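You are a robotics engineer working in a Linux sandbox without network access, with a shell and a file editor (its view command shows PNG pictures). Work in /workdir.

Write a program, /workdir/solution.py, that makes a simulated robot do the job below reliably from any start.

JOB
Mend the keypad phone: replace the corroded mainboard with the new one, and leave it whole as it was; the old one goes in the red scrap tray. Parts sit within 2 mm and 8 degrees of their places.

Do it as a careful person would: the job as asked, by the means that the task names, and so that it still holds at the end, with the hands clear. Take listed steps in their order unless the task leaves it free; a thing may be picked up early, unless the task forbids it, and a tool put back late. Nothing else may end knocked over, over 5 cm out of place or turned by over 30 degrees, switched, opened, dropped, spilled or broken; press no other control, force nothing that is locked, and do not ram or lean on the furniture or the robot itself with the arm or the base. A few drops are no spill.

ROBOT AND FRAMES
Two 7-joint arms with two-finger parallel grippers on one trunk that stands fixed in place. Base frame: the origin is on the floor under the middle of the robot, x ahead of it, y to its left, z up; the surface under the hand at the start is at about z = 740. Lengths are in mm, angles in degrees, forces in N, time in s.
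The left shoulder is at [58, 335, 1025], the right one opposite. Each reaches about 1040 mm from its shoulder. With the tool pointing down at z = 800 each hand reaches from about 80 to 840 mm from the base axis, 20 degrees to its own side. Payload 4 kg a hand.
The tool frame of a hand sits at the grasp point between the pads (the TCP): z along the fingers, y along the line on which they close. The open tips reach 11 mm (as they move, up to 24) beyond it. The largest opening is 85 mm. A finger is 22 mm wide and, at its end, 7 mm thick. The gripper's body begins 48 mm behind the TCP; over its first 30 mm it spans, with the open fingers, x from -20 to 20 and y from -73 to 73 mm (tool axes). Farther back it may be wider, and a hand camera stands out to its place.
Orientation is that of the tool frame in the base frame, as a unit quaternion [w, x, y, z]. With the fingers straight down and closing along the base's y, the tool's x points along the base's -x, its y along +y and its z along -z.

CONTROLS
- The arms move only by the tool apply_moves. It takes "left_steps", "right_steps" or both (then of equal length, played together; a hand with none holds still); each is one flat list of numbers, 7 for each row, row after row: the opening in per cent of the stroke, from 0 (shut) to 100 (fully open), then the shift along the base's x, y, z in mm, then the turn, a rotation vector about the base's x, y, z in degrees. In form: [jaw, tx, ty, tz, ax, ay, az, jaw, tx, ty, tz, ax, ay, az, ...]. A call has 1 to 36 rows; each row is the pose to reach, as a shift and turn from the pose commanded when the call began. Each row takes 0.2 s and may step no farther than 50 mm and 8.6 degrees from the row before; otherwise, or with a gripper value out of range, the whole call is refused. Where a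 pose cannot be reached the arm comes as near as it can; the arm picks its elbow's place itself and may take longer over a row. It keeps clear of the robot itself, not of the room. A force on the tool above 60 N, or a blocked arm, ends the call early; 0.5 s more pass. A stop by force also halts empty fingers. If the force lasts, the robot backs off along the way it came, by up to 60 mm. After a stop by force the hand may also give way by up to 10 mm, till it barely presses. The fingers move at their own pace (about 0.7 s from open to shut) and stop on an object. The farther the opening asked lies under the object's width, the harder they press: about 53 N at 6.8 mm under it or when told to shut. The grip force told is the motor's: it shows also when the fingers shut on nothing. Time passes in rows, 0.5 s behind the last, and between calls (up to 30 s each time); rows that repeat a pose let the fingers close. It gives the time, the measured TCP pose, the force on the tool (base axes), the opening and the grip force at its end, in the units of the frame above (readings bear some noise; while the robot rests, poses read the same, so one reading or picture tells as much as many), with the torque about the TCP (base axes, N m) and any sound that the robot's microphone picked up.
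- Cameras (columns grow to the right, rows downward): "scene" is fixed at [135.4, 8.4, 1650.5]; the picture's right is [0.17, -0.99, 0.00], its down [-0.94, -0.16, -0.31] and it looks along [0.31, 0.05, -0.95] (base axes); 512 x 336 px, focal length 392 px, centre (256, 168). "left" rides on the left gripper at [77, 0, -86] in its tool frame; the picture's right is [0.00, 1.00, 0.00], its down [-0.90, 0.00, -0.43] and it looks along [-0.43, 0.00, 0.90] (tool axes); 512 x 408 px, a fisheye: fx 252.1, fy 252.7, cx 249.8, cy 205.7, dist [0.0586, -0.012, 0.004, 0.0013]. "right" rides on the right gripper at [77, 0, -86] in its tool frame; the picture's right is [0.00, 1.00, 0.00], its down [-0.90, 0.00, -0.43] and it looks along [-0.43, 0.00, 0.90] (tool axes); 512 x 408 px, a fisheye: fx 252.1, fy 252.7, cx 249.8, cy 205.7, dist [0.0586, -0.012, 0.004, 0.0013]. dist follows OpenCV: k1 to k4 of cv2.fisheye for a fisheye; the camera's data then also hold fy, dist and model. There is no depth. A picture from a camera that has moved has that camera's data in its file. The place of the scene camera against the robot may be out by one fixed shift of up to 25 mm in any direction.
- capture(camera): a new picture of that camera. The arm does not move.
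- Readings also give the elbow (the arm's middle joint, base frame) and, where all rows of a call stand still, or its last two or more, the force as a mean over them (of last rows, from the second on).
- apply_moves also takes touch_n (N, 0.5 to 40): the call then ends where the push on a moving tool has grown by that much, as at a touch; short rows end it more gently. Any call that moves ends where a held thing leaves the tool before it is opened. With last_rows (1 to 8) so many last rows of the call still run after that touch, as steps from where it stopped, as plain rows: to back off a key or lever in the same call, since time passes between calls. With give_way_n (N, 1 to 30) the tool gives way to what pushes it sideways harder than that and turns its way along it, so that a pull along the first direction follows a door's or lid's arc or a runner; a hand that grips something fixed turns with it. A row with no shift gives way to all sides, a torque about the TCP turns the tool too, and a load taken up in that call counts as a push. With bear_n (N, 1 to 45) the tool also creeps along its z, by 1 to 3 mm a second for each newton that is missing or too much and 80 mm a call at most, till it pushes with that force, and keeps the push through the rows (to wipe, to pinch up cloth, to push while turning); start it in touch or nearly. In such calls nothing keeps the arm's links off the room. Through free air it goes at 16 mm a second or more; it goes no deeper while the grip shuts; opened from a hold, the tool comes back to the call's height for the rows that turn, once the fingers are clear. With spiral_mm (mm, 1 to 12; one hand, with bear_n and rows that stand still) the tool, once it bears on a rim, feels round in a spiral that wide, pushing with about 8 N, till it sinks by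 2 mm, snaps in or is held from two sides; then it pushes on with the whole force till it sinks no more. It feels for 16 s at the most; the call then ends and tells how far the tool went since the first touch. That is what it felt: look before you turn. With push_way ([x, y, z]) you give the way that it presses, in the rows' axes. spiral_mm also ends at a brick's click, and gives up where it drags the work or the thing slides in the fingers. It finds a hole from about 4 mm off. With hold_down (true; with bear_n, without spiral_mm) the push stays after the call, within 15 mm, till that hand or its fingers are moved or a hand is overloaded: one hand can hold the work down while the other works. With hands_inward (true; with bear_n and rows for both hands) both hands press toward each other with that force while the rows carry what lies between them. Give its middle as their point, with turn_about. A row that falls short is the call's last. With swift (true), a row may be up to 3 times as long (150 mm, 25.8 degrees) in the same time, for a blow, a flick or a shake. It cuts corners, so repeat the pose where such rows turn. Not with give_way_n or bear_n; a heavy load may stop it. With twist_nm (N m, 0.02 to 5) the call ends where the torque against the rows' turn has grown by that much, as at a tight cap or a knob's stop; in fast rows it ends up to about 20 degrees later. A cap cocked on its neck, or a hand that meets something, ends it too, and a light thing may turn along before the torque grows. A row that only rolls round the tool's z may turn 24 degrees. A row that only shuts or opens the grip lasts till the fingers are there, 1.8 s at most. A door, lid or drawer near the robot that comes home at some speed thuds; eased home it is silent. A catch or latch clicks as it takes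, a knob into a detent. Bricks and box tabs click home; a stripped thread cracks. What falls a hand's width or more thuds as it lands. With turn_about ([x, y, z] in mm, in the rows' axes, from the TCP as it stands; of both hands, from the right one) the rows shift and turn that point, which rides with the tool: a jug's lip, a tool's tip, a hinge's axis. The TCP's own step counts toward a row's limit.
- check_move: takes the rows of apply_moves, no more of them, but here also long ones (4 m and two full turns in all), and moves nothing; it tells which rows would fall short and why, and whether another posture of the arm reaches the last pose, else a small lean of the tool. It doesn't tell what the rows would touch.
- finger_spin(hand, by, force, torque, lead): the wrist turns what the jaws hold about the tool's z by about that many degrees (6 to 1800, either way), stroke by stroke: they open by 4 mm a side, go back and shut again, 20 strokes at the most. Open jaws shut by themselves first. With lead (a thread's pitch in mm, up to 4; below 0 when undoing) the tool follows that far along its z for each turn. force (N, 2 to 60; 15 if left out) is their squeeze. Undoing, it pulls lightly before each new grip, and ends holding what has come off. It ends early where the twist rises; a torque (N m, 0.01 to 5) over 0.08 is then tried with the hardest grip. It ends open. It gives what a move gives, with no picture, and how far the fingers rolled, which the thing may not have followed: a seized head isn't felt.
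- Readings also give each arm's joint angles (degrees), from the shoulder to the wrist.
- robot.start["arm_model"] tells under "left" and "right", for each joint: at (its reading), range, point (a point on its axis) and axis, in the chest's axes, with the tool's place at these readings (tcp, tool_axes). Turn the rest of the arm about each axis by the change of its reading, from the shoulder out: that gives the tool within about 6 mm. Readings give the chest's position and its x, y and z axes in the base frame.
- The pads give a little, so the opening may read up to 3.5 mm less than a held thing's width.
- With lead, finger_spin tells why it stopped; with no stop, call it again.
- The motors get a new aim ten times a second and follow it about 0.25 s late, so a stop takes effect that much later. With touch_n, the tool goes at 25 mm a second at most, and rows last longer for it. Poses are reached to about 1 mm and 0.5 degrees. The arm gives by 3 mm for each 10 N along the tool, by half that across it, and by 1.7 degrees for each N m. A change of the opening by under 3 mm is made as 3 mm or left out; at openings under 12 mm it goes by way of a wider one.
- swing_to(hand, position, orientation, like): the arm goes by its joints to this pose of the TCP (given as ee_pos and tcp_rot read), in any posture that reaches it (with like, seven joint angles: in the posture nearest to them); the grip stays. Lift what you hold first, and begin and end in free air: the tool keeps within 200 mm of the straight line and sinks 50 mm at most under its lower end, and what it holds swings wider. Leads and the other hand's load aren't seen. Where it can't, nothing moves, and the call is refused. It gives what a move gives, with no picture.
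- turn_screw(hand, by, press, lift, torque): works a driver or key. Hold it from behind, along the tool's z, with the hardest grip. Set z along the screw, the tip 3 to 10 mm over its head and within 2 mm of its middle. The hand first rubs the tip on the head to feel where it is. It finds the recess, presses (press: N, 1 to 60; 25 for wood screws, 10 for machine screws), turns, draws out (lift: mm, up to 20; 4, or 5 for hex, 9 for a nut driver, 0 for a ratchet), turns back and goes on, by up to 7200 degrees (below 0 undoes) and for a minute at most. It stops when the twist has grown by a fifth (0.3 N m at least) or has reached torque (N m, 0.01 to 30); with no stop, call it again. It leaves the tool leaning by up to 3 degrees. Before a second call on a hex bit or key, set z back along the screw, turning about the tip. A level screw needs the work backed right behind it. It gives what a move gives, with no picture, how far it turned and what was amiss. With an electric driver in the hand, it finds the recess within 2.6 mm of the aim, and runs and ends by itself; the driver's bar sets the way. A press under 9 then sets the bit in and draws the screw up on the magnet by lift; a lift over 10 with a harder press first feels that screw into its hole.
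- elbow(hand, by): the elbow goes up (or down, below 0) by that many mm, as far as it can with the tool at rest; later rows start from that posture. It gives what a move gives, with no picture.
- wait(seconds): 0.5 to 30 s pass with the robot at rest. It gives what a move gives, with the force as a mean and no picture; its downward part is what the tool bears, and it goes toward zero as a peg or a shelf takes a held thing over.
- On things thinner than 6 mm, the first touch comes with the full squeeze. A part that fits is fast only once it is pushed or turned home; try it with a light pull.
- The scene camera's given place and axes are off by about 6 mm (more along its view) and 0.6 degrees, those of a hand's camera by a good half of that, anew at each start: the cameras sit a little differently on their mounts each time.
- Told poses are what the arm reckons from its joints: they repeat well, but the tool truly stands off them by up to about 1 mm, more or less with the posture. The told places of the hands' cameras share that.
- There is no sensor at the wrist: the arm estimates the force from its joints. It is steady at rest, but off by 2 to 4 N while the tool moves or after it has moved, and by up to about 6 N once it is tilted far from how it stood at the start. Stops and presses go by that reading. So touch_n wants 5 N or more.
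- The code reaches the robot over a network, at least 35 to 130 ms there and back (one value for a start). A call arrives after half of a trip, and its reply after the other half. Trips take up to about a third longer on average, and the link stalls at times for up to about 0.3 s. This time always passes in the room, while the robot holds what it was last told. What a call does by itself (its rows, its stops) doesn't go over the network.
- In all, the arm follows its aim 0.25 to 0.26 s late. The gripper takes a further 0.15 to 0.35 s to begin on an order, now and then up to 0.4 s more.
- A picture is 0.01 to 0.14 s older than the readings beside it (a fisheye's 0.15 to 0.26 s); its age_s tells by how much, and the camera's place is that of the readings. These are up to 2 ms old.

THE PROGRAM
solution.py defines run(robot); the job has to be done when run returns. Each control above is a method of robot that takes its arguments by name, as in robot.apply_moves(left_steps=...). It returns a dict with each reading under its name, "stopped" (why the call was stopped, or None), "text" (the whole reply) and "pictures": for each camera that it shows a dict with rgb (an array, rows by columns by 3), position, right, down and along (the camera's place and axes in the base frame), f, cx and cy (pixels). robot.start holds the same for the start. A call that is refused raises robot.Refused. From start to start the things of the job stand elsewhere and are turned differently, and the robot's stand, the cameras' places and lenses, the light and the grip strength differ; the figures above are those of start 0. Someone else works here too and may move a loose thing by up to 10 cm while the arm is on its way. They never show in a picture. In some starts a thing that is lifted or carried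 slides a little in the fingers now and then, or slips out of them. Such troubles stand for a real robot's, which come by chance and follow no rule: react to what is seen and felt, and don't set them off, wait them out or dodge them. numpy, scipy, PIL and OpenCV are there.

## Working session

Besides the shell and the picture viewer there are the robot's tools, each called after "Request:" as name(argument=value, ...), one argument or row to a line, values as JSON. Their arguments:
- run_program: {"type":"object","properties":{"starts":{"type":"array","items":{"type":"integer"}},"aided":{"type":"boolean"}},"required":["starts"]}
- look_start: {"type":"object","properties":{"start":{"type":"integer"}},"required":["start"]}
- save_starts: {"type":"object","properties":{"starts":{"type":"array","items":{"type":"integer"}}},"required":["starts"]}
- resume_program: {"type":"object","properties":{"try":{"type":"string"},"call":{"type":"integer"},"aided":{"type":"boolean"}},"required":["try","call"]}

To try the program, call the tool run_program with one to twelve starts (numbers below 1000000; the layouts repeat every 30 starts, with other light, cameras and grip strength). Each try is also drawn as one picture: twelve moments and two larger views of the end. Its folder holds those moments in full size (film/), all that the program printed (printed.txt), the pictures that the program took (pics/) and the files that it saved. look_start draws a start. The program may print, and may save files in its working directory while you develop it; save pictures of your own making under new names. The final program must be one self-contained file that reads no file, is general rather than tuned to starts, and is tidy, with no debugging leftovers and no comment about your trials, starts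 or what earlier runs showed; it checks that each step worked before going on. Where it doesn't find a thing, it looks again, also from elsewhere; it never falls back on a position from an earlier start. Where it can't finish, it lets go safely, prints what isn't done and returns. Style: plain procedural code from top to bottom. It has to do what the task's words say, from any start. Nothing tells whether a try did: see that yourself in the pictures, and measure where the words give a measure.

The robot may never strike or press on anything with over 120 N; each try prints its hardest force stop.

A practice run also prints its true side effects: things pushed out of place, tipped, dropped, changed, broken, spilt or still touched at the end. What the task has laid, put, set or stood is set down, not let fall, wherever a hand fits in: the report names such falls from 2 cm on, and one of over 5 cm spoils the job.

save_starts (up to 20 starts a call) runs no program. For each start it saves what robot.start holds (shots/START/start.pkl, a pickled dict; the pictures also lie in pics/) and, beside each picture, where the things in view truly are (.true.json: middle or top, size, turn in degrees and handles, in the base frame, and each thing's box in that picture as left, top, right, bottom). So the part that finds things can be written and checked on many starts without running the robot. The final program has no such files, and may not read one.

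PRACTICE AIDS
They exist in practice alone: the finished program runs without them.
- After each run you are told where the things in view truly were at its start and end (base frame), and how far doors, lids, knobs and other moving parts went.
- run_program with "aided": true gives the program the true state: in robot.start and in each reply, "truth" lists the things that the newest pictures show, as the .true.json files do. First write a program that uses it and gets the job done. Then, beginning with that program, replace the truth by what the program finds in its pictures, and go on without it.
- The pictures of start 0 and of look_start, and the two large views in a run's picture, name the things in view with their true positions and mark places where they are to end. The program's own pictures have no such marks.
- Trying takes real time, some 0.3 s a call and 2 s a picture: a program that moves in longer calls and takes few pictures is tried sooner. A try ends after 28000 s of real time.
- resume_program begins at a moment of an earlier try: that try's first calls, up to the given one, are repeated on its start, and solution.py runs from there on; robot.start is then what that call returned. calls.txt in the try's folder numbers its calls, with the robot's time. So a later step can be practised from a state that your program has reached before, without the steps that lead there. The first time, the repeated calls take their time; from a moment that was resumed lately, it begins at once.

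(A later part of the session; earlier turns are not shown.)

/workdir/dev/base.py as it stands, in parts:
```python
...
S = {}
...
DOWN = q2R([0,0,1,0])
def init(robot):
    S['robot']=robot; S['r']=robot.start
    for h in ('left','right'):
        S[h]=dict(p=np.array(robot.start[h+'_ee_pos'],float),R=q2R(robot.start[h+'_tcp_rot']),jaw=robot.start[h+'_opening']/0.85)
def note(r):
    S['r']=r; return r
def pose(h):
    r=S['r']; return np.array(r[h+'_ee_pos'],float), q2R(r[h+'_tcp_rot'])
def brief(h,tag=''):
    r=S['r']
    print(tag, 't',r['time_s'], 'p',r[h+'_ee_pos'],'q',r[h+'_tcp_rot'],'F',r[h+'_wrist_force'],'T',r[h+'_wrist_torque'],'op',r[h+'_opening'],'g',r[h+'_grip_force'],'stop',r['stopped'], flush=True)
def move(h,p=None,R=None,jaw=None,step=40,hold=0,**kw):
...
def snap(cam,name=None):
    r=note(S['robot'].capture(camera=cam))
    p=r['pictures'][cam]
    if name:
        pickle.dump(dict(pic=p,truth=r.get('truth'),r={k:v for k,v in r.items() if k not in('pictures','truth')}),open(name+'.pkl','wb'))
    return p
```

```bash
cd /workdir; ls runs/003_start0 runs/003_start0/pics | head -100; head -c 3500 runs/003_start0/printed.txt; cat runs/003_start0/calls.txt | head -20
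```

```text
runs/003_start0:
board.pkl
calls.txt
film
film.png
leaf_00.pkl
leaf_01.pkl
leaf_02.pkl
leaf_03.pkl
leaf_10.pkl
leaf_11.pkl
leaf_12.pkl
leaf_13.pkl
leaf_20.pkl
leaf_21.pkl
leaf_22.pkl
leaf_23.pkl
leaf_all.pkl
phone_0.pkl
phone_1.pkl
phone_2.pkl
phone_3.pkl
pics
printed.txt
solution.py

runs/003_start0/pics:
000_left.json
000_left.png
000_right.json
000_right.png
000_scene.json
000_scene.png
003_right.json
003_right.png
006_right.json
006_right.png
008_right.json
008_right.png
010_right.json
010_right.png
013_right.json
013_right.png
015_right.json
015_right.png
017_right.json
017_right.png
020_right.json
020_right.png
022_right.json
022_right.png
024_right.json
024_right.png
027_right.json
027_right.png
029_right.json
029_right.png
031_right.json
031_right.png
035_right.json
035_right.png
039_right.json
039_right.png
042_right.json
042_right.png
046_right.json
046_right.png
049_right.json
049_right.png
050_right.json
050_right.png
[-0.84676549  0.07408238  0.53      ] [-0.08715574 -0.9961947   0.        ] [ 0.52798319 -0.04619254  0.85      ]
time_s: 4.0
left_ee_pos: [400.1, 399.7, 1050.0]
left_tcp_rot: [0.0, 0.0, 1.0, 0.0]
left_wrist_force: [2.2, -0.8, 0.9]
left_mean force: [2.08, -0.97, 0.92]
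left_wrist_torque: [0.19, 0.35, 0.1]
left_opening: 85.0
left_grip_force: 0.0
left_joint angles: [-65.5, 15.5, -67.5, 98.0, 14.7, 76.4, 175.3]
left_elbow: [95.9, 431.0, 1431.9]
right_ee_pos: [557.8, 91.7, 1040.5]
right_tcp_rot: [0.377, 0.041, 0.925, -0.017]
right_wrist_force: [1.1, -2.3, 0.0]
right_mean force: [0.83, -1.45, 0.09]
right_wrist_torque: [-0.16, 0.14, 0.2]
right_opening: 85.0
right_grip_force: 0.1
right_joint angles: [43.8, 35.6, -23.7, 77.3, 62.4, 64.5, 87.0]
right_elbow: [240.1, -166.1, 1368.1]
right joints allow a turn about the tool's z of: [340.0, -90.0]
chest position: [-0.1, 0.0, 1024.7]
chest axes: [[1.0, 0.0, 0.0], [0.0, 1.0, 0.0], [0.0, 0.0, 1.0]]
dict_keys(['stopped', 'text', 'time_s', 'left_ee_pos', 'left_tcp_rot', 'left_wrist_force', 'left_mean force', 'left_wrist_torque', 'left_opening', 'left_grip_force', 'left_joint angles', 'left_elbow', 'right_ee_pos', 'right_tcp_rot', 'right_wrist_force', 'right_mean force', 'right_wrist_torque', 'right_opening', 'right_grip_force', 'right_joint angles', 'right_elbow', "right joints allow a turn about the tool's z of", 'chest position', 'chest axes', 'truth', 'pictures']) dict_keys([])
 t 7.0 p [716.2, 209.2, 1025.8] q [0.402, 0.038, 0.915, -0.016] F [0.1, -2.4, -0.3] T [-0.13, 0.02, 0.2] op 85.0 g 0.0 stop None
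 t 8.9 p [707.3, 109.4, 1025.3] q [0.402, 0.038, 0.915, -0.015] F [0.2, -1.5, 0.4] T [0.0, 0.22, 0.2] op 85.0 g 0.1 stop None
 t 10.6 p [698.5, 9.5, 1026.0] q [0.402, 0.038, 0.915, -0.016] F [-0.8, -2.4, -0.6] T [0.07, 0.1, 0.26] op 85.0 g 0.0 stop None
 t 12.2 p [690.0, -89.8, 1025.8] q [0.402, 0.038, 0.915, -0.016] F [0.8, -1.0, -2.0] T [-0.11, 0.01, 0.05] op 85.0 g 0.1 stop None
 t 14.9 p [685.0, 211.8, 961.0] q [0.348, 0.039, 0.937, -0.013] F [0.2, -1.1, -0.8] T [-0.14, 0.04, -0.05] op 85.0 g 0.0 stop None
 t 16.7 p [675.9, 111.9, 960.4] q [0.348, 0.039, 0.937, -0.013] F [-0.2, -1.4, 1.6] T [-0.1, 0.31, 0.18] op 85.0 g 0.1 stop None
 t 18.3 p [667.2, 12.3, 960.4] q [0.348, 0.039, 0.937, -0.013] F [-0.8, -2.3, 0.6] T [0.01, 0.04, 0.15] op 85.0 g 0.0 stop None
 t 19.9 p [658.7, -86.7, 960.6] q [0.348, 0.039, 0.937, -0.013] F [-0.4, -0.9, 0.9] T [-0.23, 0.34, 0.03] op 85.0 g 0.1 stop None
 t 22.6 p [652.6, 214.4, 894.1] q [0.302, 0.041, 0.952, -0.012] F [-0.6, -3.2, 1.6] T [0.2, 0.2, 0.16] op 85.0 g 0.0 stop None
 t 24.2 p [643.5, 114.8, 894.3] q [0.3, 0.041, 0.953, -0.011] F [0.0, -0.7, -1.4] T [-0.08, -0.01, 0.03] op 85.0 g 0.1 stop None
 t 25.8 p [635.0, 15.2, 894.2] q [0.3, 0.04, 0.953, -0.011] F [0.1, -2.3, -1.6] T [0.0, -0.08, 0.24] op 85.0 g 0.2 stop None
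 t 27.4 p [626.0, -84.5, 894.6] q [0.3, 0.041, 0.953, -0.011] F [0.1, -1.7, -1.0] T [0.01, 0.07, 0.05] op 85.0 g 0.1 stop None
 t 32.9 p [462.4, 98.6, 845.4] q [-0.119, 0.0, 0.993, 0.003] F [0.7, -2.1, 0.8] T [0.06, 0.14, -0.08] op 85.0 g 0.0 stop None
 t 36.9 p [437.7, 98.5, 850.9] q [0.071, 0.002, 0.998, 0.001] F [0.2, -1.4, -0.8] T [0.09, 0.08, 0.01] op 85.0 g 0.1 stop None
 t 40.0 p [463.2, 59.0, 832.1] q [-0.113, -0.035, 0.946, 0.302] F [0.8, -0.8, 1.0] T [-0.17, 0.21, 0.16] op 85.0 g 0.1 stop None
 t 43.6 p [436.7, 125.8, 868.7] q [-0.08, 0.026, 0.975, -0.206] F [0.1, -2.7, 0.6] T [0.19, -0.09, 0.0] op 85.0 g 0.0 stop None
 t 47.9 p [4911 1.7 s apply_moves
2 4.0 s apply_moves
3 4.1 s capture
4 7.0 s apply_moves
5 7.0 s capture
6 8.9 s apply_moves
7 9.0 s capture
8 10.6 s apply_moves
9 10.6 s capture
10 12.2 s apply_moves
11 12.2 s capture
12 14.9 s apply_moves
13 15.0 s capture
14 16.7 s apply_moves
15 16.7 s capture
16 18.3 s apply_moves
17 18.3 s capture
18 19.9 s apply_moves
19 19.9 s capture
20 22.6 s apply_moves
```

```bash
cd /workdir; cat > dev/view.py <<'EOF'
import sys, pickle, numpy as np, cv2
def project(pic, P):
    P=np.asarray(P,float)-pic['position']
    x,y,z=P@pic['right'],P@pic['down'],P@pic['along']
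    if pic.get('model')=='fisheye':
        r=np.hypot(x,y)+1e-9; t=np.arctan2(r,z); k=pic['dist']; t2=t*t
        td=t*(1+t2*(k[0]+t2*(k[1]+t2*(k[2]+t2*k[3]))))
        return np.stack([pic['cx']+pic['f']*td*x/r, pic['cy']+pic['fy']*td*y/r],-1)
    return np.stack([pic['cx']+pic['f']*x/z, pic['cy']+pic['f']*y/z],-1)
def plane(pic,c,u,v,w,h,s):
    a=(np.arange(int(w*s))+.5)/s-w/2; b=(np.arange(int(h*s))+.5)/s-h/2
    P=np.array(c,float)+a[None,:,None]*np.array(u)+b[:,None,None]*np.array(v)
    m=project(pic,P).astype(np.float32)
    return cv2.remap(pic['rgb'],m[...,0],m[...,1],cv2.INTER_CUBIC)
def load(f): return pickle.load(open(f,'rb'))['pic']
def save(f,im): cv2.imwrite(f,im[...,::-1])
def tile(ims,n):
    h=max(i.shape[0] for i in ims); w=max(i.shape[1] for i in ims)
    ims=[np.pad(i,((0,h-i.shape[0]),(0,w-i.shape[1]),(0,0))) for i in ims]
    while len(ims)%n: ims.append(np.zeros_like(ims[0]))
    return np.vstack([np.hstack(ims[i:i+n]) for i in range(0,len(ims),n)])
def up(im,s): return cv2.resize(im,None,fx=s,fy=s,interpolation=cv2.INTER_CUBIC)
EOF
python3 -c "
import sys; sys.path.insert(0,'dev')
from view import *
d='runs/003_start0/'
save('pics/a.png',up(load(d+'leaf_all.pkl')['rgb'][::-1,::-1],3))
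save('pics/b.png',tile([load(d+f'leaf_{j}{i}.pkl')['rgb'][::-1,::-1] for j in range(3) for i in range(4)],4))
"
```

```text
(no output)
```

View /workdir/pics/a.png

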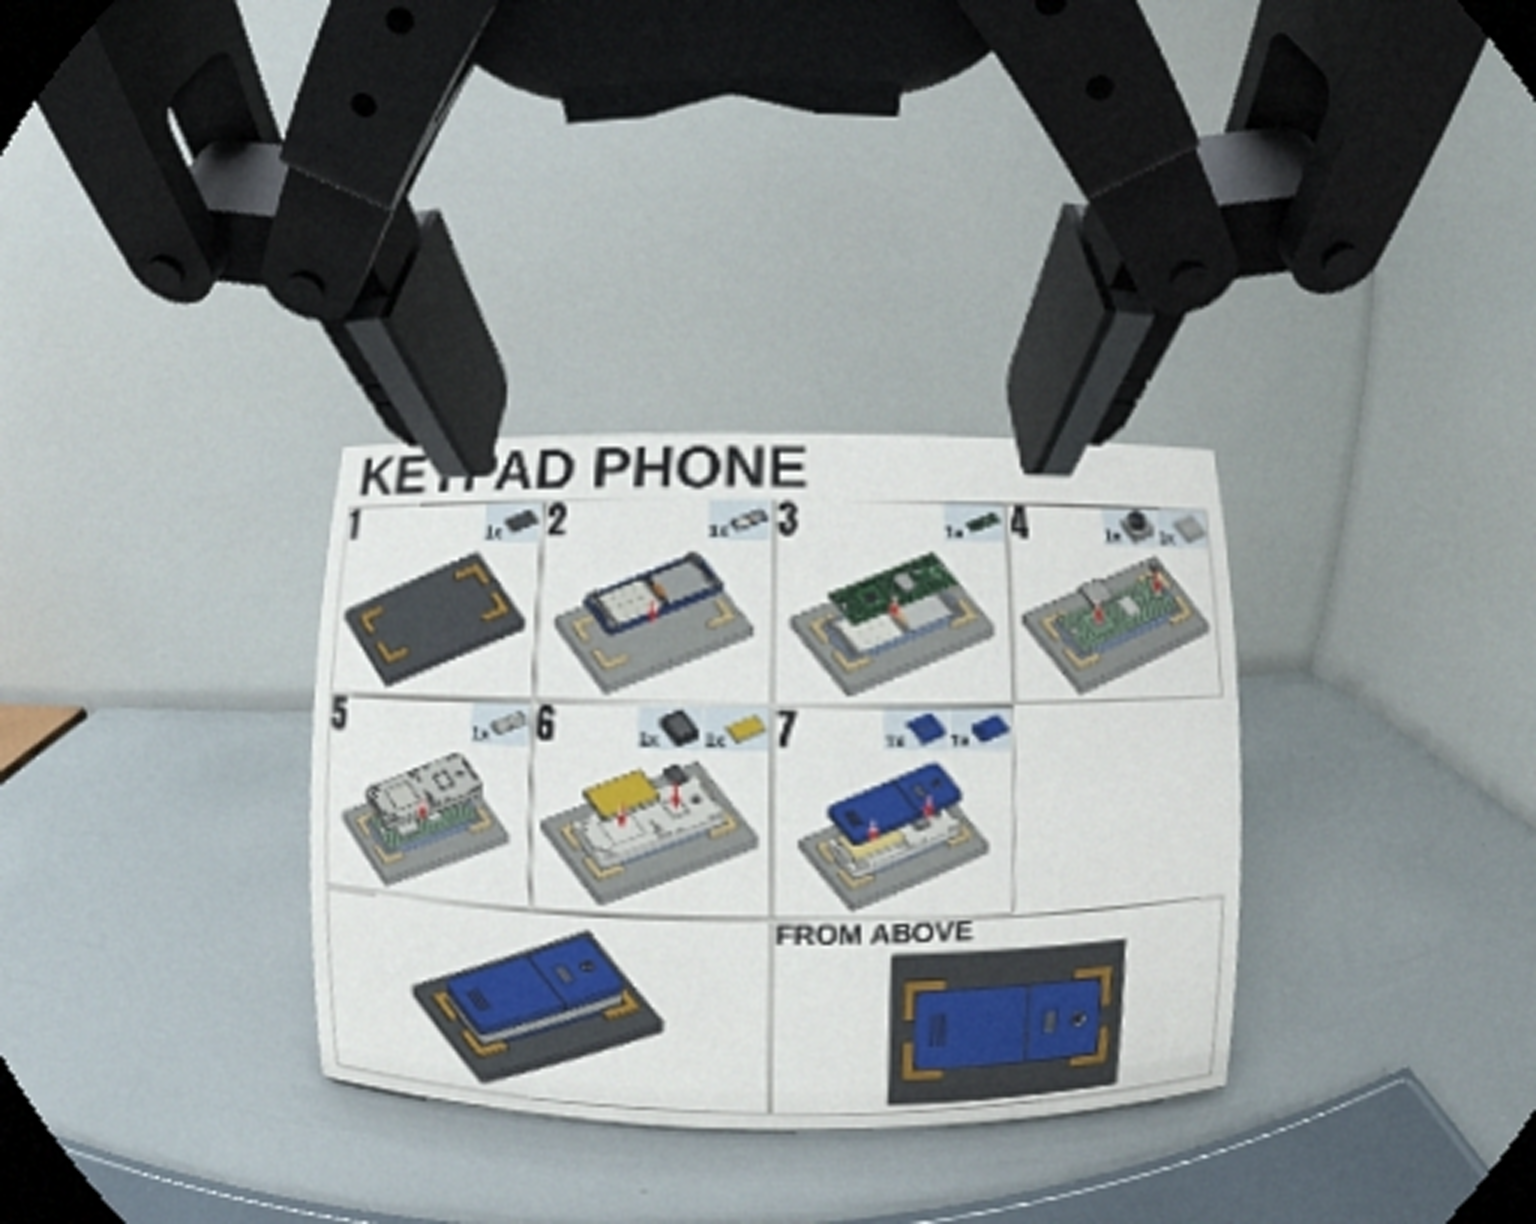

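View /workdir/pics/b.png

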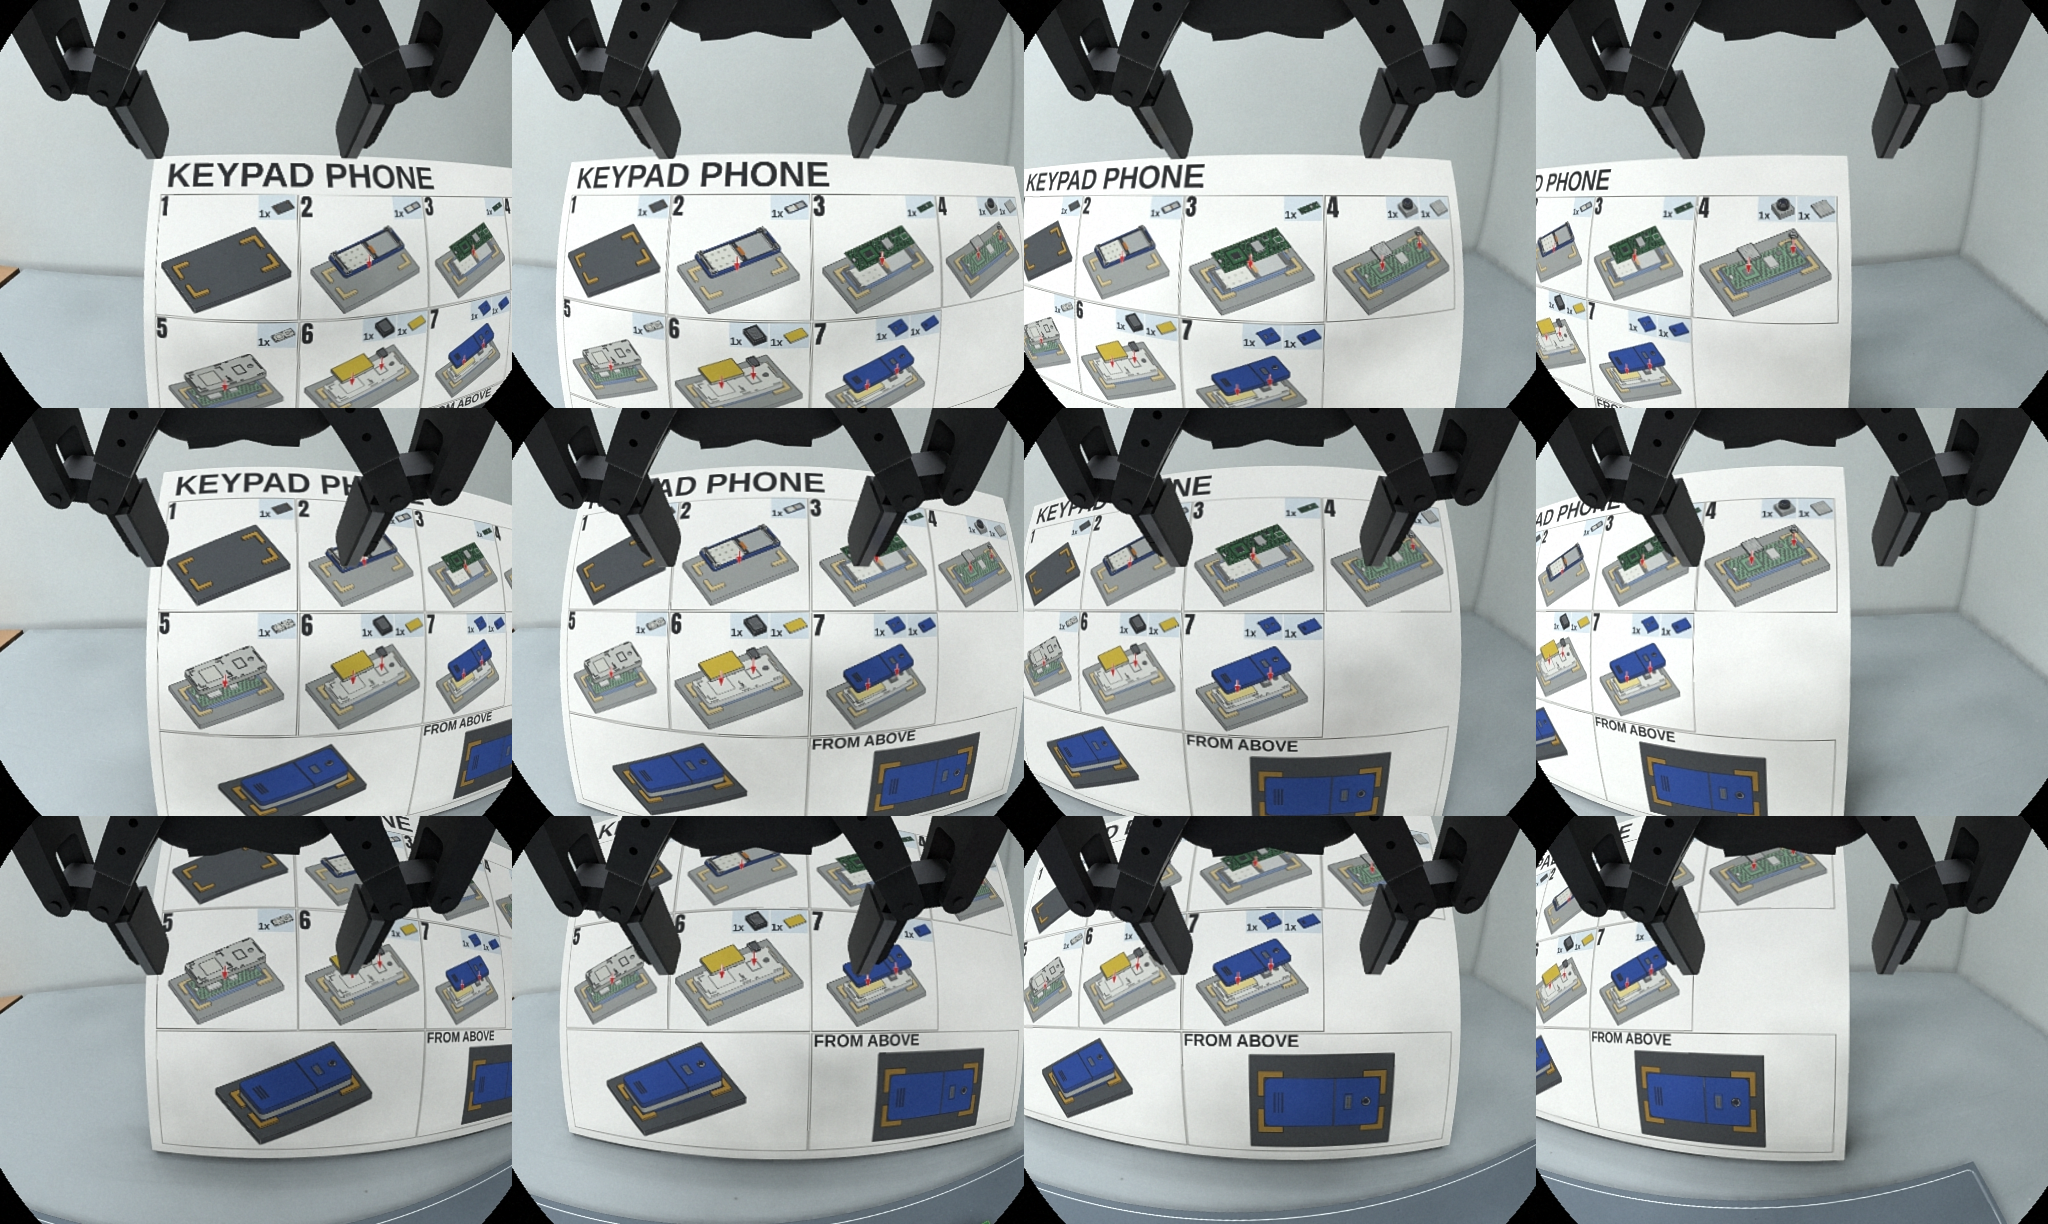

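```bash
cd /workdir; python3 -c "
import sys; sys.path.insert(0,'dev')
from view import *
d='runs/003_start0/'
save('pics/a.png',tile([up(load(d+f'{n}.pkl')['rgb'][0:300,100:400][::-1,::-1],2) for n in ('phone_0','phone_1','phone_2','phone_3','board')],3))
ims=[]
for n,(x,y) in (('leaf_01',(225,255)),('leaf_02',(235,255)),('leaf_03',(235,255)),('leaf_10',(230,258)),('leaf_11',(225,258)),('leaf_12',(230,258))):
    ims.append(up(load(d+n+'.pkl')['rgb'][::-1,::-1][y-65:y+65,x-75:x+75],4))
save('pics/b.png',tile(ims,3))
"
```

```text
(no output)
```

View /workdir/pics/a.png

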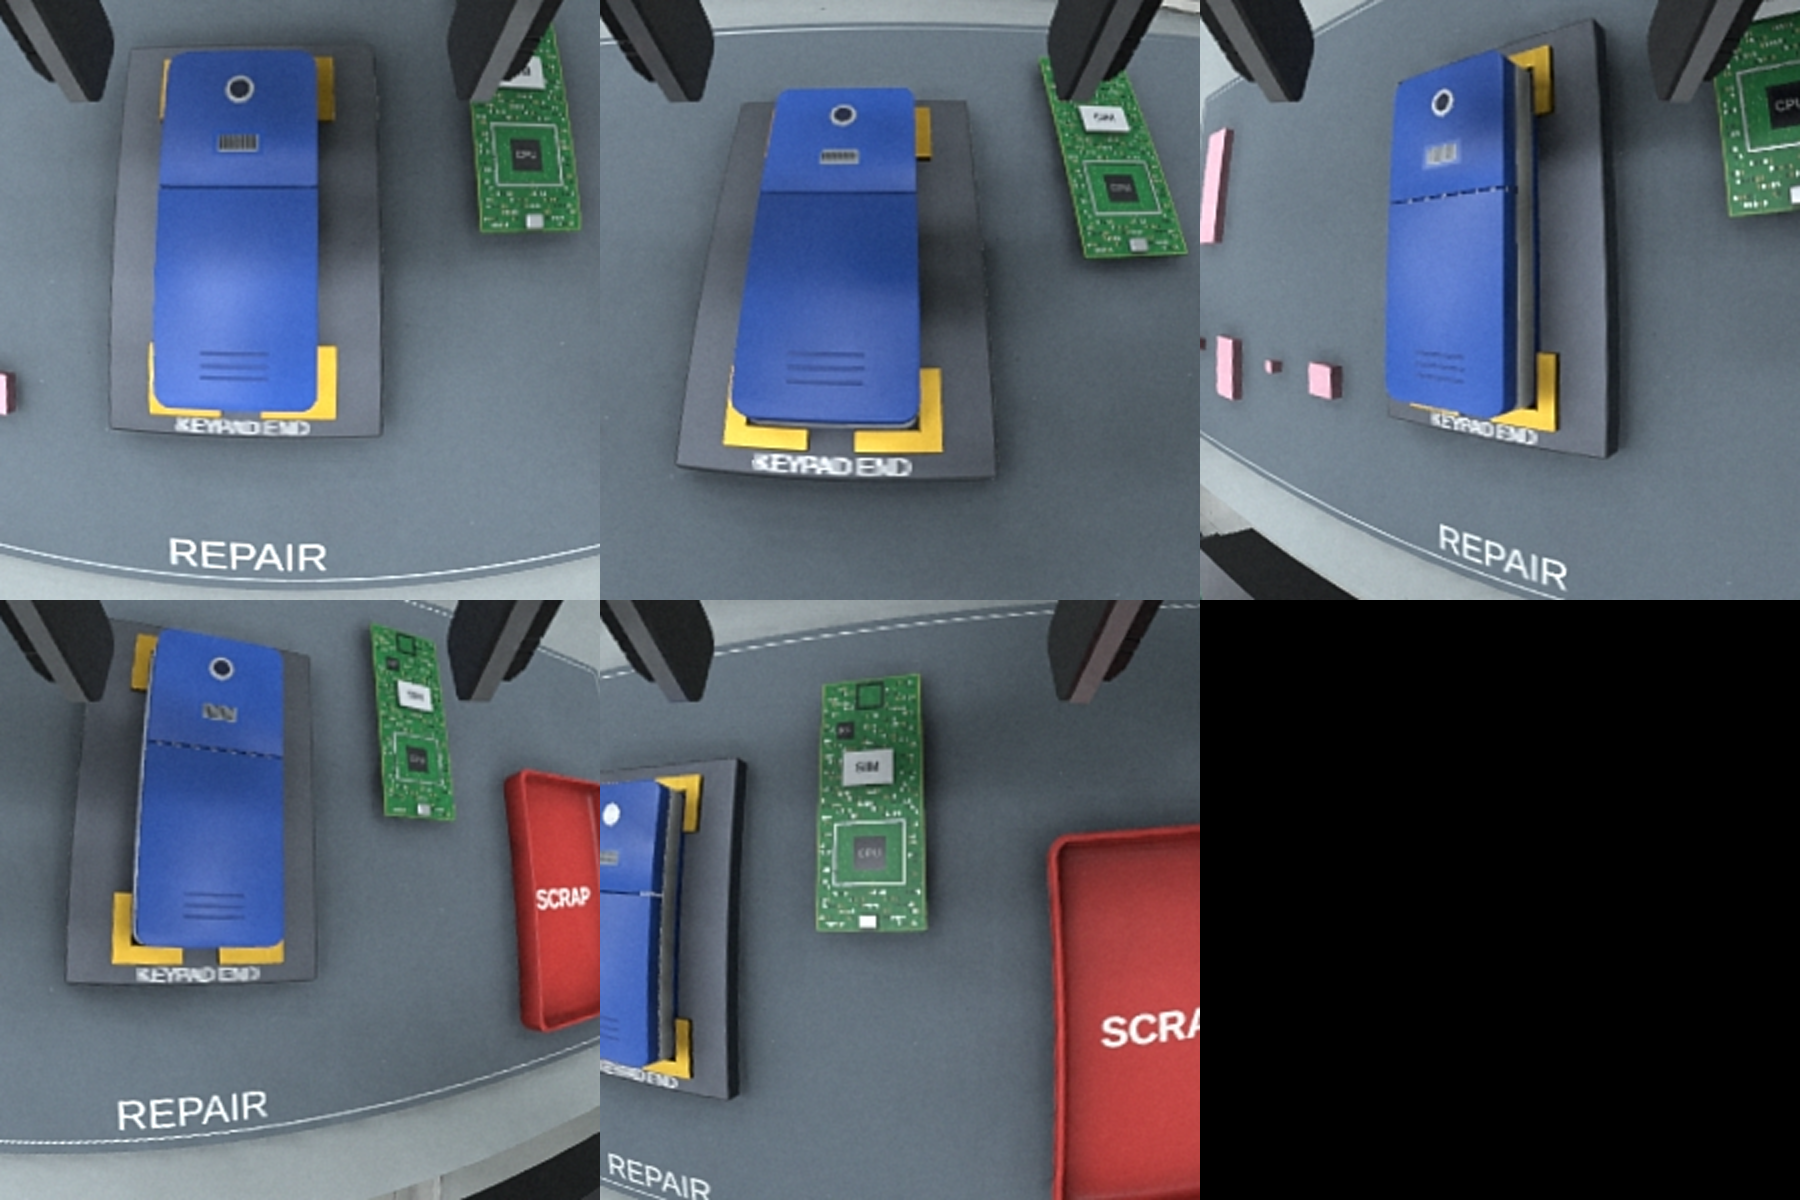

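View /workdir/pics/b.png

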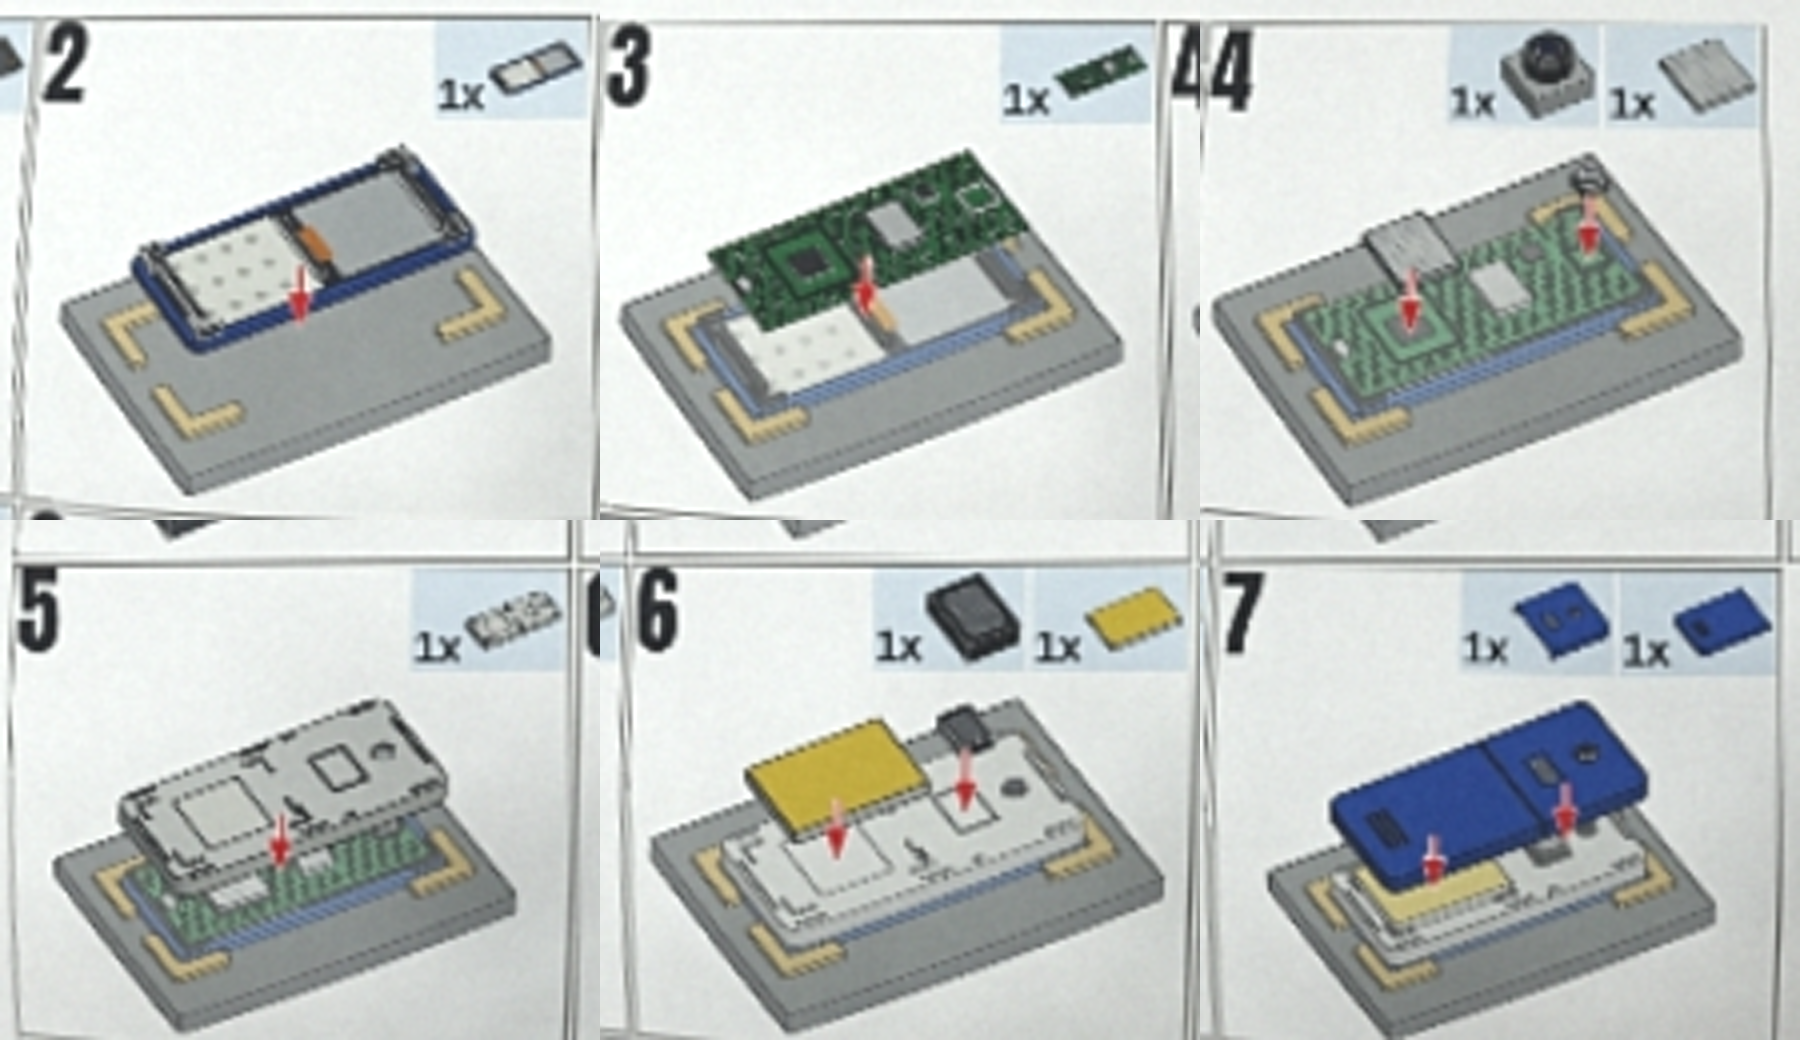

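```bash
cd /workdir; cat >> dev/base.py <<'EOF'
def tip(w): return 10.6+np.sqrt(57.15**2-(37.5-(85-w)/2)**2)-43.1
def settle(h,p,R=None,n=2,tol=0.15):
    p=np.array(p,float); R=S[h].get('Rw',DOWN) if R is None else R
    move(h,p,R,hold=1)
    for i in range(n):
        q,Q=pose(h); e=p-q; er=R*Q.inv()
        if np.linalg.norm(e)<tol and np.degrees(er.magnitude())<0.2: break
        move(h,S[h]['p']+e,er*S[h]['R'],hold=1)
def show(names=None):
    for t in S['r'].get('truth',[]):
        if t['name'] in ('red scrap tray','scrap tray','phone vice','grey work board','keypad phone leaflet'): continue
        if names is None or any(n in t['name'] for n in names): print('    ',t['name'],t['centre'],t['size'],t['yaw'],t['tilt'],t['foot_top_z'],{k:v for k,v in t.items() if k not in('name','centre','size','yaw','tilt','foot_top_z','box')})
def extra():
    t=S['r']['text'].split('\n')
    x=[l for l in t if not l.startswith(('left','right','chest','time_s'))]
    if x: print('   TEXT',x)
EOF
cat > dev/e2.py <<'EOF'
def run(robot):
    init(robot)
    h='left'
    move('right',[350,-380,1050])
    move(h,[400,250,850],DOWN,hold=1); brief(h)
    for w in (85,62,40,20,4):
        move(h,[400,250,746+tip(w)+6],jaw=w/0.85,hold=4); brief(h,f'w {w}')
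        move(h,[400,250,746+tip(w)-6],step=1,touch_n=6); brief(h,'touch'); extra()
        r=note(robot.wait(seconds=0.5)); print('   z',pose(h)[0][2]-746,'tip',tip(r['left_opening']),r['left_mean force'])
        for dz in (-1,-1,-1):
            move(h,S[h]['p']+[0,0,dz],hold=2); print('   z',pose(h)[0][2]-746,'cmd',S[h]['p'][2]-746,S['r']['left_mean force'])
        move(h,[400,250,790])
    move(h,[480,380,880],jaw=100,hold=1); snap(h,'pads0')
    move(h,[400,330,860],jaw=100,hold=1); snap(h,'pads1')
    move(h,[400,240,840],jaw=100,hold=1); snap(h,'pads2')
    move(h,[460,115,860],hold=1); snap(h,'top0'); show()
    move(h,[405,115,830],jaw=64/.85,hold=1); brief(h)
    z=774.7+tip(54)
    settle(h,[405,115,z]); brief(h); snap(h,'g0')
    move(h,jaw=48/.85,hold=5); brief(h,'grip'); extra(); snap(h,'g1')
    for i in range(8):
        move(h,S[h]['p']+[0,0,1.5],hold=2); brief(h,'up'); extra()
    move(h,S[h]['p']+[0,0,30],hold=2); brief(h,'up'); extra(); snap(h,'g2'); show()
EOF
cat dev/base.py dev/e2.py > solution.py
```

```text
(no output)
```

Request:
run_program(
  starts=[0],
  aided=true,
)

```text
start 0: the program ran to its end; ended at 75 s after 62 calls; force stops 0; side effects: kp door is still touched; picture: runs/004_start0/film.png
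truly, at the start (base frame, mm): new mainboard middle [485.0, 0.0, 756.0], turned -90.0 degrees; front shell middle [430.0, 115.0, 763.0], turned -90.0 degrees; mid frame middle [430.0, 115.0, 769.0], turned -90.0 degrees; battery cover middle [405.0, 115.0, 777.0], turned -90.0 degrees; camera cover middle [467.0, 115.0, 777.0], turned -90.0 degrees; red scrap tray top [385.0, -120.0, 750.0], turned -90.0 degrees; scrap tray middle [385.0, -120.0, 755.0], turned -90.0 degrees; phone vice middle [430.0, 115.0, 754.0], turned -90.0 degrees; grey work board middle [430.0, 115.0, 747.0], turned -90.0 degrees; keypad phone leaflet middle [722.0, 77.0, 873.0], turned -95.0 degrees
truly, at the end (base frame, mm): new mainboard middle [485.0, 0.0, 756.0], turned -90.0 degrees; slim battery middle [404.0, 115.0, 776.0], turned -90.0 degrees; front shell middle [430.0, 115.0, 763.0], turned -90.0 degrees; mid frame middle [430.0, 115.0, 769.0], turned -90.0 degrees; battery cover middle [405.0, 115.0, 820.0], turned -90.0 degrees; camera cover middle [467.0, 115.0, 777.0], turned -90.0 degrees; red scrap tray top [385.0, -120.0, 750.0], turned -90.0 degrees; phone vice middle [430.0, 115.0, 754.0], turned -90.0 degrees; grey work board middle [430.0, 115.0, 747.0], turned -90.0 degrees; scrap tray middle [385.0, -120.0, 755.0], turned -90.0 degrees; keypad phone leaflet middle [722.0, 77.0, 873.0], turned -95.0 degrees
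0.4, -2.48, 10.43]
     new mainboard [485.0, 0.0, 756.0] [46.0, 112.0, 5.0] -90.0 0 [754.0, 759.0] {}
     front shell [430.0, 115.0, 763.0] [54.0, 124.0, 10.0] -90.0 0 [758.0, 768.0] {}
     mid frame [430.0, 115.0, 769.0] [54.0, 124.0, 12.0] -90.0 0 [763.0, 775.0] {}
     battery cover [405.0, 115.0, 777.0] [54.0, 74.0, 8.0] -90.0 0 [773.0, 781.0] {}
     camera cover [467.0, 115.0, 777.0] [54.0, 50.0, 8.0] -90.0 0 [773.0, 781.0] {}
 t 59.5 p [404.7, 114.7, 829.8] q [0.002, 0.001, 1.0, 0.001] F [1.7, 0.3, 1.5] T [-0.05, 0.21, 0.13] op 64.4 g 0.0 stop None
 t 62.3 p [404.5, 115.6, 795.0] q [0.002, 0.0, 1.0, 0.001] F [2.6, -2.4, 1.4] T [0.41, 0.34, 0.0] op 64.4 g 0.1 stop None
grip t 64.7 p [404.7, 115.1, 794.2] q [-0.003, 0.0, 1.0, -0.001] F [2.4, -1.0, 1.7] T [0.12, 0.34, 0.06] op 53.9 g 30.9 stop None
up t 65.9 p [404.7, 115.1, 794.2] q [-0.003, 0.0, 1.0, -0.001] F [3.1, -1.6, -4.3] T [0.11, 0.37, 0.07] op 53.9 g 30.8 stop None
up t 67.1 p [404.7, 115.1, 794.3] q [-0.003, 0.0, 1.0, -0.001] F [2.8, -1.7, -7.8] T [0.11, 0.35, 0.06] op 53.9 g 31.5 stop None
up t 68.2 p [404.8, 115.6, 799.0] q [-0.001, 0.0, 1.0, -0.001] F [2.6, -1.7, 0.4] T [0.25, 0.31, 0.12] op 53.9 g 31.1 stop None
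   TEXT ['heard: pop']
up t 69.4 p [404.9, 115.4, 800.4] q [-0.001, 0.0, 1.0, -0.001] F [2.0, -2.2, 0.0] T [0.3, 0.38, 0.03] op 53.9 g 31.3 stop None
up t 70.5 p [404.6, 115.4, 801.7] q [-0.001, 0.0, 1.0, -0.001] F [1.9, -2.2, -0.3] T [0.28, 0.37, -0.01] op 53.9 g 31.2 stop None
up t 71.7 p [404.6, 115.5, 803.5] q [-0.001, 0.0, 1.0, -0.001] F [2.4, -1.7, -0.5] T [0.27, 0.4, 0.01] op 53.9 g 30.8 stop None
up t 72.8 p [404.7, 115.5, 804.4] q [-0.001, 0.0, 1.0, -0.001] F [3.0, -2.4, -0.9] T [0.36, 0.42, -0.12] op 53.9 g 30.6 stop None
up t 73.9 p [404.7, 115.3, 806.3] q [-0.001, 0.0, 1.0, -0.001] F [3.0, -1.7, -0.5] T [0.27, 0.35, 0.02] op 53.9 g 30.8 stop None
up t 75.1 p [404.7, 115.5, 836.6] q [0.0, 0.0, 1.0, -0.001] F [1.3, -2.1, 1.1] T [0.38, 0.16, 0.13] op 53.9 g 30.7 stop None
     new mainboard [485.0, 0.0, 756.0] [46.0, 112.0, 5.0] -90.0 0 [754.0, 759.0] {}
     slim battery [404.0, 115.0, 776.0] [36.0, 56.0, 6.0] -90.0 0 [773.0, 779.0] {}
     front shell [430.0, 115.0, 763.0] [54.0, 124.0, 10.0] -90.0 0 [758.0, 768.0] {}
     mid frame [430.0, 115.0, 769.0] [54.0, 124.0, 12.0] -90.0 0 [763.0, 775.0] {}
     battery cover [405.0, 115.0, 820.0] [54.0, 74.0, 8.0] -90.0 0 [815.0, 824.0] {}
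     camera cover [467.0, 115.0, 777.0] [54.0, 50.0, 8.0] -90.0 0 [773.0, 781.0] {}
```

```bash
cd /workdir; head -40 runs/004_start0/printed.txt; python3 -c "
import sys; sys.path.insert(0,'dev')
from view import *
d='runs/004_start0/'
save('pics/a.png',tile([load(d+f'{n}.pkl')['rgb'][::-1,::-1] for n in ('pads0','pads1','pads2','top0','g1','g2')],3))
"
```

```text
 t 4.8 p [399.7, 249.7, 850.1] q [0.0, 0.0, 1.0, 0.0] F [2.4, -0.7, 0.5] T [0.23, 0.28, 0.07] op 85.0 g 0.0 stop None
w 85 t 6.8 p [399.8, 249.8, 762.6] q [0.0, 0.0, 1.0, 0.0] F [0.7, -1.4, 1.9] T [0.27, 0.17, 0.06] op 85.0 g 0.0 stop None
touch t 9.2 p [400.5, 249.8, 756.6] q [0.0, 0.0, 1.0, 0.0] F [0.4, 0.0, 3.6] T [0.12, 0.05, 0.17] op 85.0 g 0.4 stop stopped in row 9 (left hand): the force on the tool changed by as much as was asked; the commanded pose now lies on the row's line, as far along as the tool got
   TEXT ["stopped in row 9 (left hand): the force on the tool changed by as much as was asked; the commanded pose now lies on the row's line, as far along as the tool got"]
   z 10.600000000000023 tip 10.626239112633044 [0.48, -0.1, 3.46]
   z 10.5 cmd 9.600000000000023 [0.37, -0.05, 5.02]
   z 10.299999999999955 cmd 8.600000000000023 [-0.09, 0.16, 7.52]
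   z 10.200000000000045 cmd 7.600000000000023 [-0.53, 0.35, 10.19]
w 62 t 16.2 p [399.0, 250.3, 770.2] q [0.0, 0.0, 1.0, 0.0] F [2.3, 0.0, 2.0] T [-0.05, 0.34, 0.07] op 62.3 g 0.0 stop None
touch t 18.7 p [399.7, 249.6, 764.1] q [0.0, -0.001, 1.0, 0.0] F [1.4, 0.2, 1.7] T [0.04, 0.28, 0.22] op 62.3 g 0.1 stop stopped in row 10 (left hand): the force on the tool changed by as much as was asked; the commanded pose now lies on the row's line, as far along as the tool got
   TEXT ["stopped in row 10 (left hand): the force on the tool changed by as much as was asked; the commanded pose now lies on the row's line, as far along as the tool got"]
   z 18.100000000000023 tip 18.3163359560683 [1.54, 0.27, 1.44]
   z 18.0 cmd 17.100000000000023 [1.43, -1.65, 2.85]
   z 17.799999999999955 cmd 16.100000000000023 [0.89, -0.34, 5.85]
   z 17.700000000000045 cmd 15.100000000000023 [0.51, -0.29, 8.42]
w 40 t 25.5 p [400.0, 250.7, 774.0] q [0.0, -0.001, 1.0, 0.001] F [1.2, -0.5, 1.2] T [0.18, 0.24, 0.17] op 40.2 g 0.1 stop None
touch t 27.9 p [400.1, 250.9, 768.2] q [0.0, -0.001, 1.0, 0.0] F [1.7, -1.5, 3.0] T [0.26, 0.25, 0.11] op 40.2 g 0.3 stop stopped in row 9 (left hand): the force on the tool changed by as much as was asked; the commanded pose now lies on the row's line, as far along as the tool got
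   TEXT ["stopped in row 9 (left hand): the force on the tool changed by as much as was asked; the commanded pose now lies on the row's line, as far along as the tool got"]
   z 22.200000000000045 tip 22.61907564536981 [1.59, -1.44, 2.76]
   z 22.100000000000023 cmd 21.200000000000045 [1.45, -0.93, 4.94]
   z 21.899999999999977 cmd 20.200000000000045 [1.39, -0.45, 7.42]
   z 21.799999999999955 cmd 19.200000000000045 [0.76, -0.37, 10.19]
w 20 t 34.7 p [399.8, 249.6, 776.2] q [0.001, 0.0, 1.0, 0.001] F [0.1, -2.5, 1.8] T [0.38, -0.01, 0.22] op 20.3 g 0.0 stop None
touch t 37.2 p [399.9, 249.3, 769.9] q [0.0, -0.001, 1.0, 0.001] F [-0.4, -1.1, 4.1] T [0.14, 0.0, 0.11] op 20.3 g 0.1 stop stopped in row 10 (left hand): the force on the tool changed by as much as was asked; the commanded pose now lies on the row's line, as far along as the tool got
   TEXT ["stopped in row 10 (left hand): the force on the tool changed by as much as was asked; the commanded pose now lies on the row's line, as far along as the tool got"]
   z 23.899999999999977 tip 24.417484132733755 [-0.45, -0.92, 3.72]
   z 23.799999999999955 cmd 22.899999999999977 [-0.45, -0.83, 5.42]
   z 23.600000000000023 cmd 21.899999999999977 [-0.9, -0.35, 8.02]
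   z 23.5 cmd 20.899999999999977 [-1.36, -0.13, 10.9]
w 4 t 44.0 p [399.4, 250.3, 776.2] q [0.001, 0.0, 1.0, 0.001] F [0.5, -1.3, 1.9] T [0.1, 0.13, 0.07] op 4.9 g 0.0 stop None
touch t 46.6 p [399.6, 250.6, 769.9] q [0.001, 0.001, 1.0, 0.001] F [0.2, -1.3, 3.7] T [0.43, 0.1, 0.08] op 3.8 g 0.0 stop stopped in row 11 (left hand): the force on the tool changed by as much as was asked; the commanded pose now lies on the row's line, as far along as the tool got
   TEXT ["stopped in row 11 (left hand): the force on the tool changed by as much as was asked; the commanded pose now lies on the row's line, as far along as the tool got"]
   z 24.0 tip 24.565861072974265 [0.3, -2.0, 3.52]
   z 23.700000000000045 cmd 22.899999999999977 [0.23, -2.83, 4.96]
   z 23.5 cmd 21.899999999999977 [0.12, -2.68, 7.56]
   z 23.399999999999977 cmd 20.899999999999977 [-0.4, -2.48, 10.43]
     new mainboard [485.0, 0.0, 756.0] [46.0, 112.0, 5.0] -90.0 0 [754.0, 759.0] {}
     front shell [430.0, 115.0, 763.0] [54.0, 124.0, 10.0] -90.0 0 [758.0, 768.0] {}
     mid frame [430.0, 115.0, 769.0] [54.0, 124.0, 12.0] -90.0 0 [763.0, 775.0] {}
     battery cover [405.0, 115.0, 777.0] [54.0, 74.0, 8.0] -90.0 0 [773.0, 781.0] {}
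```

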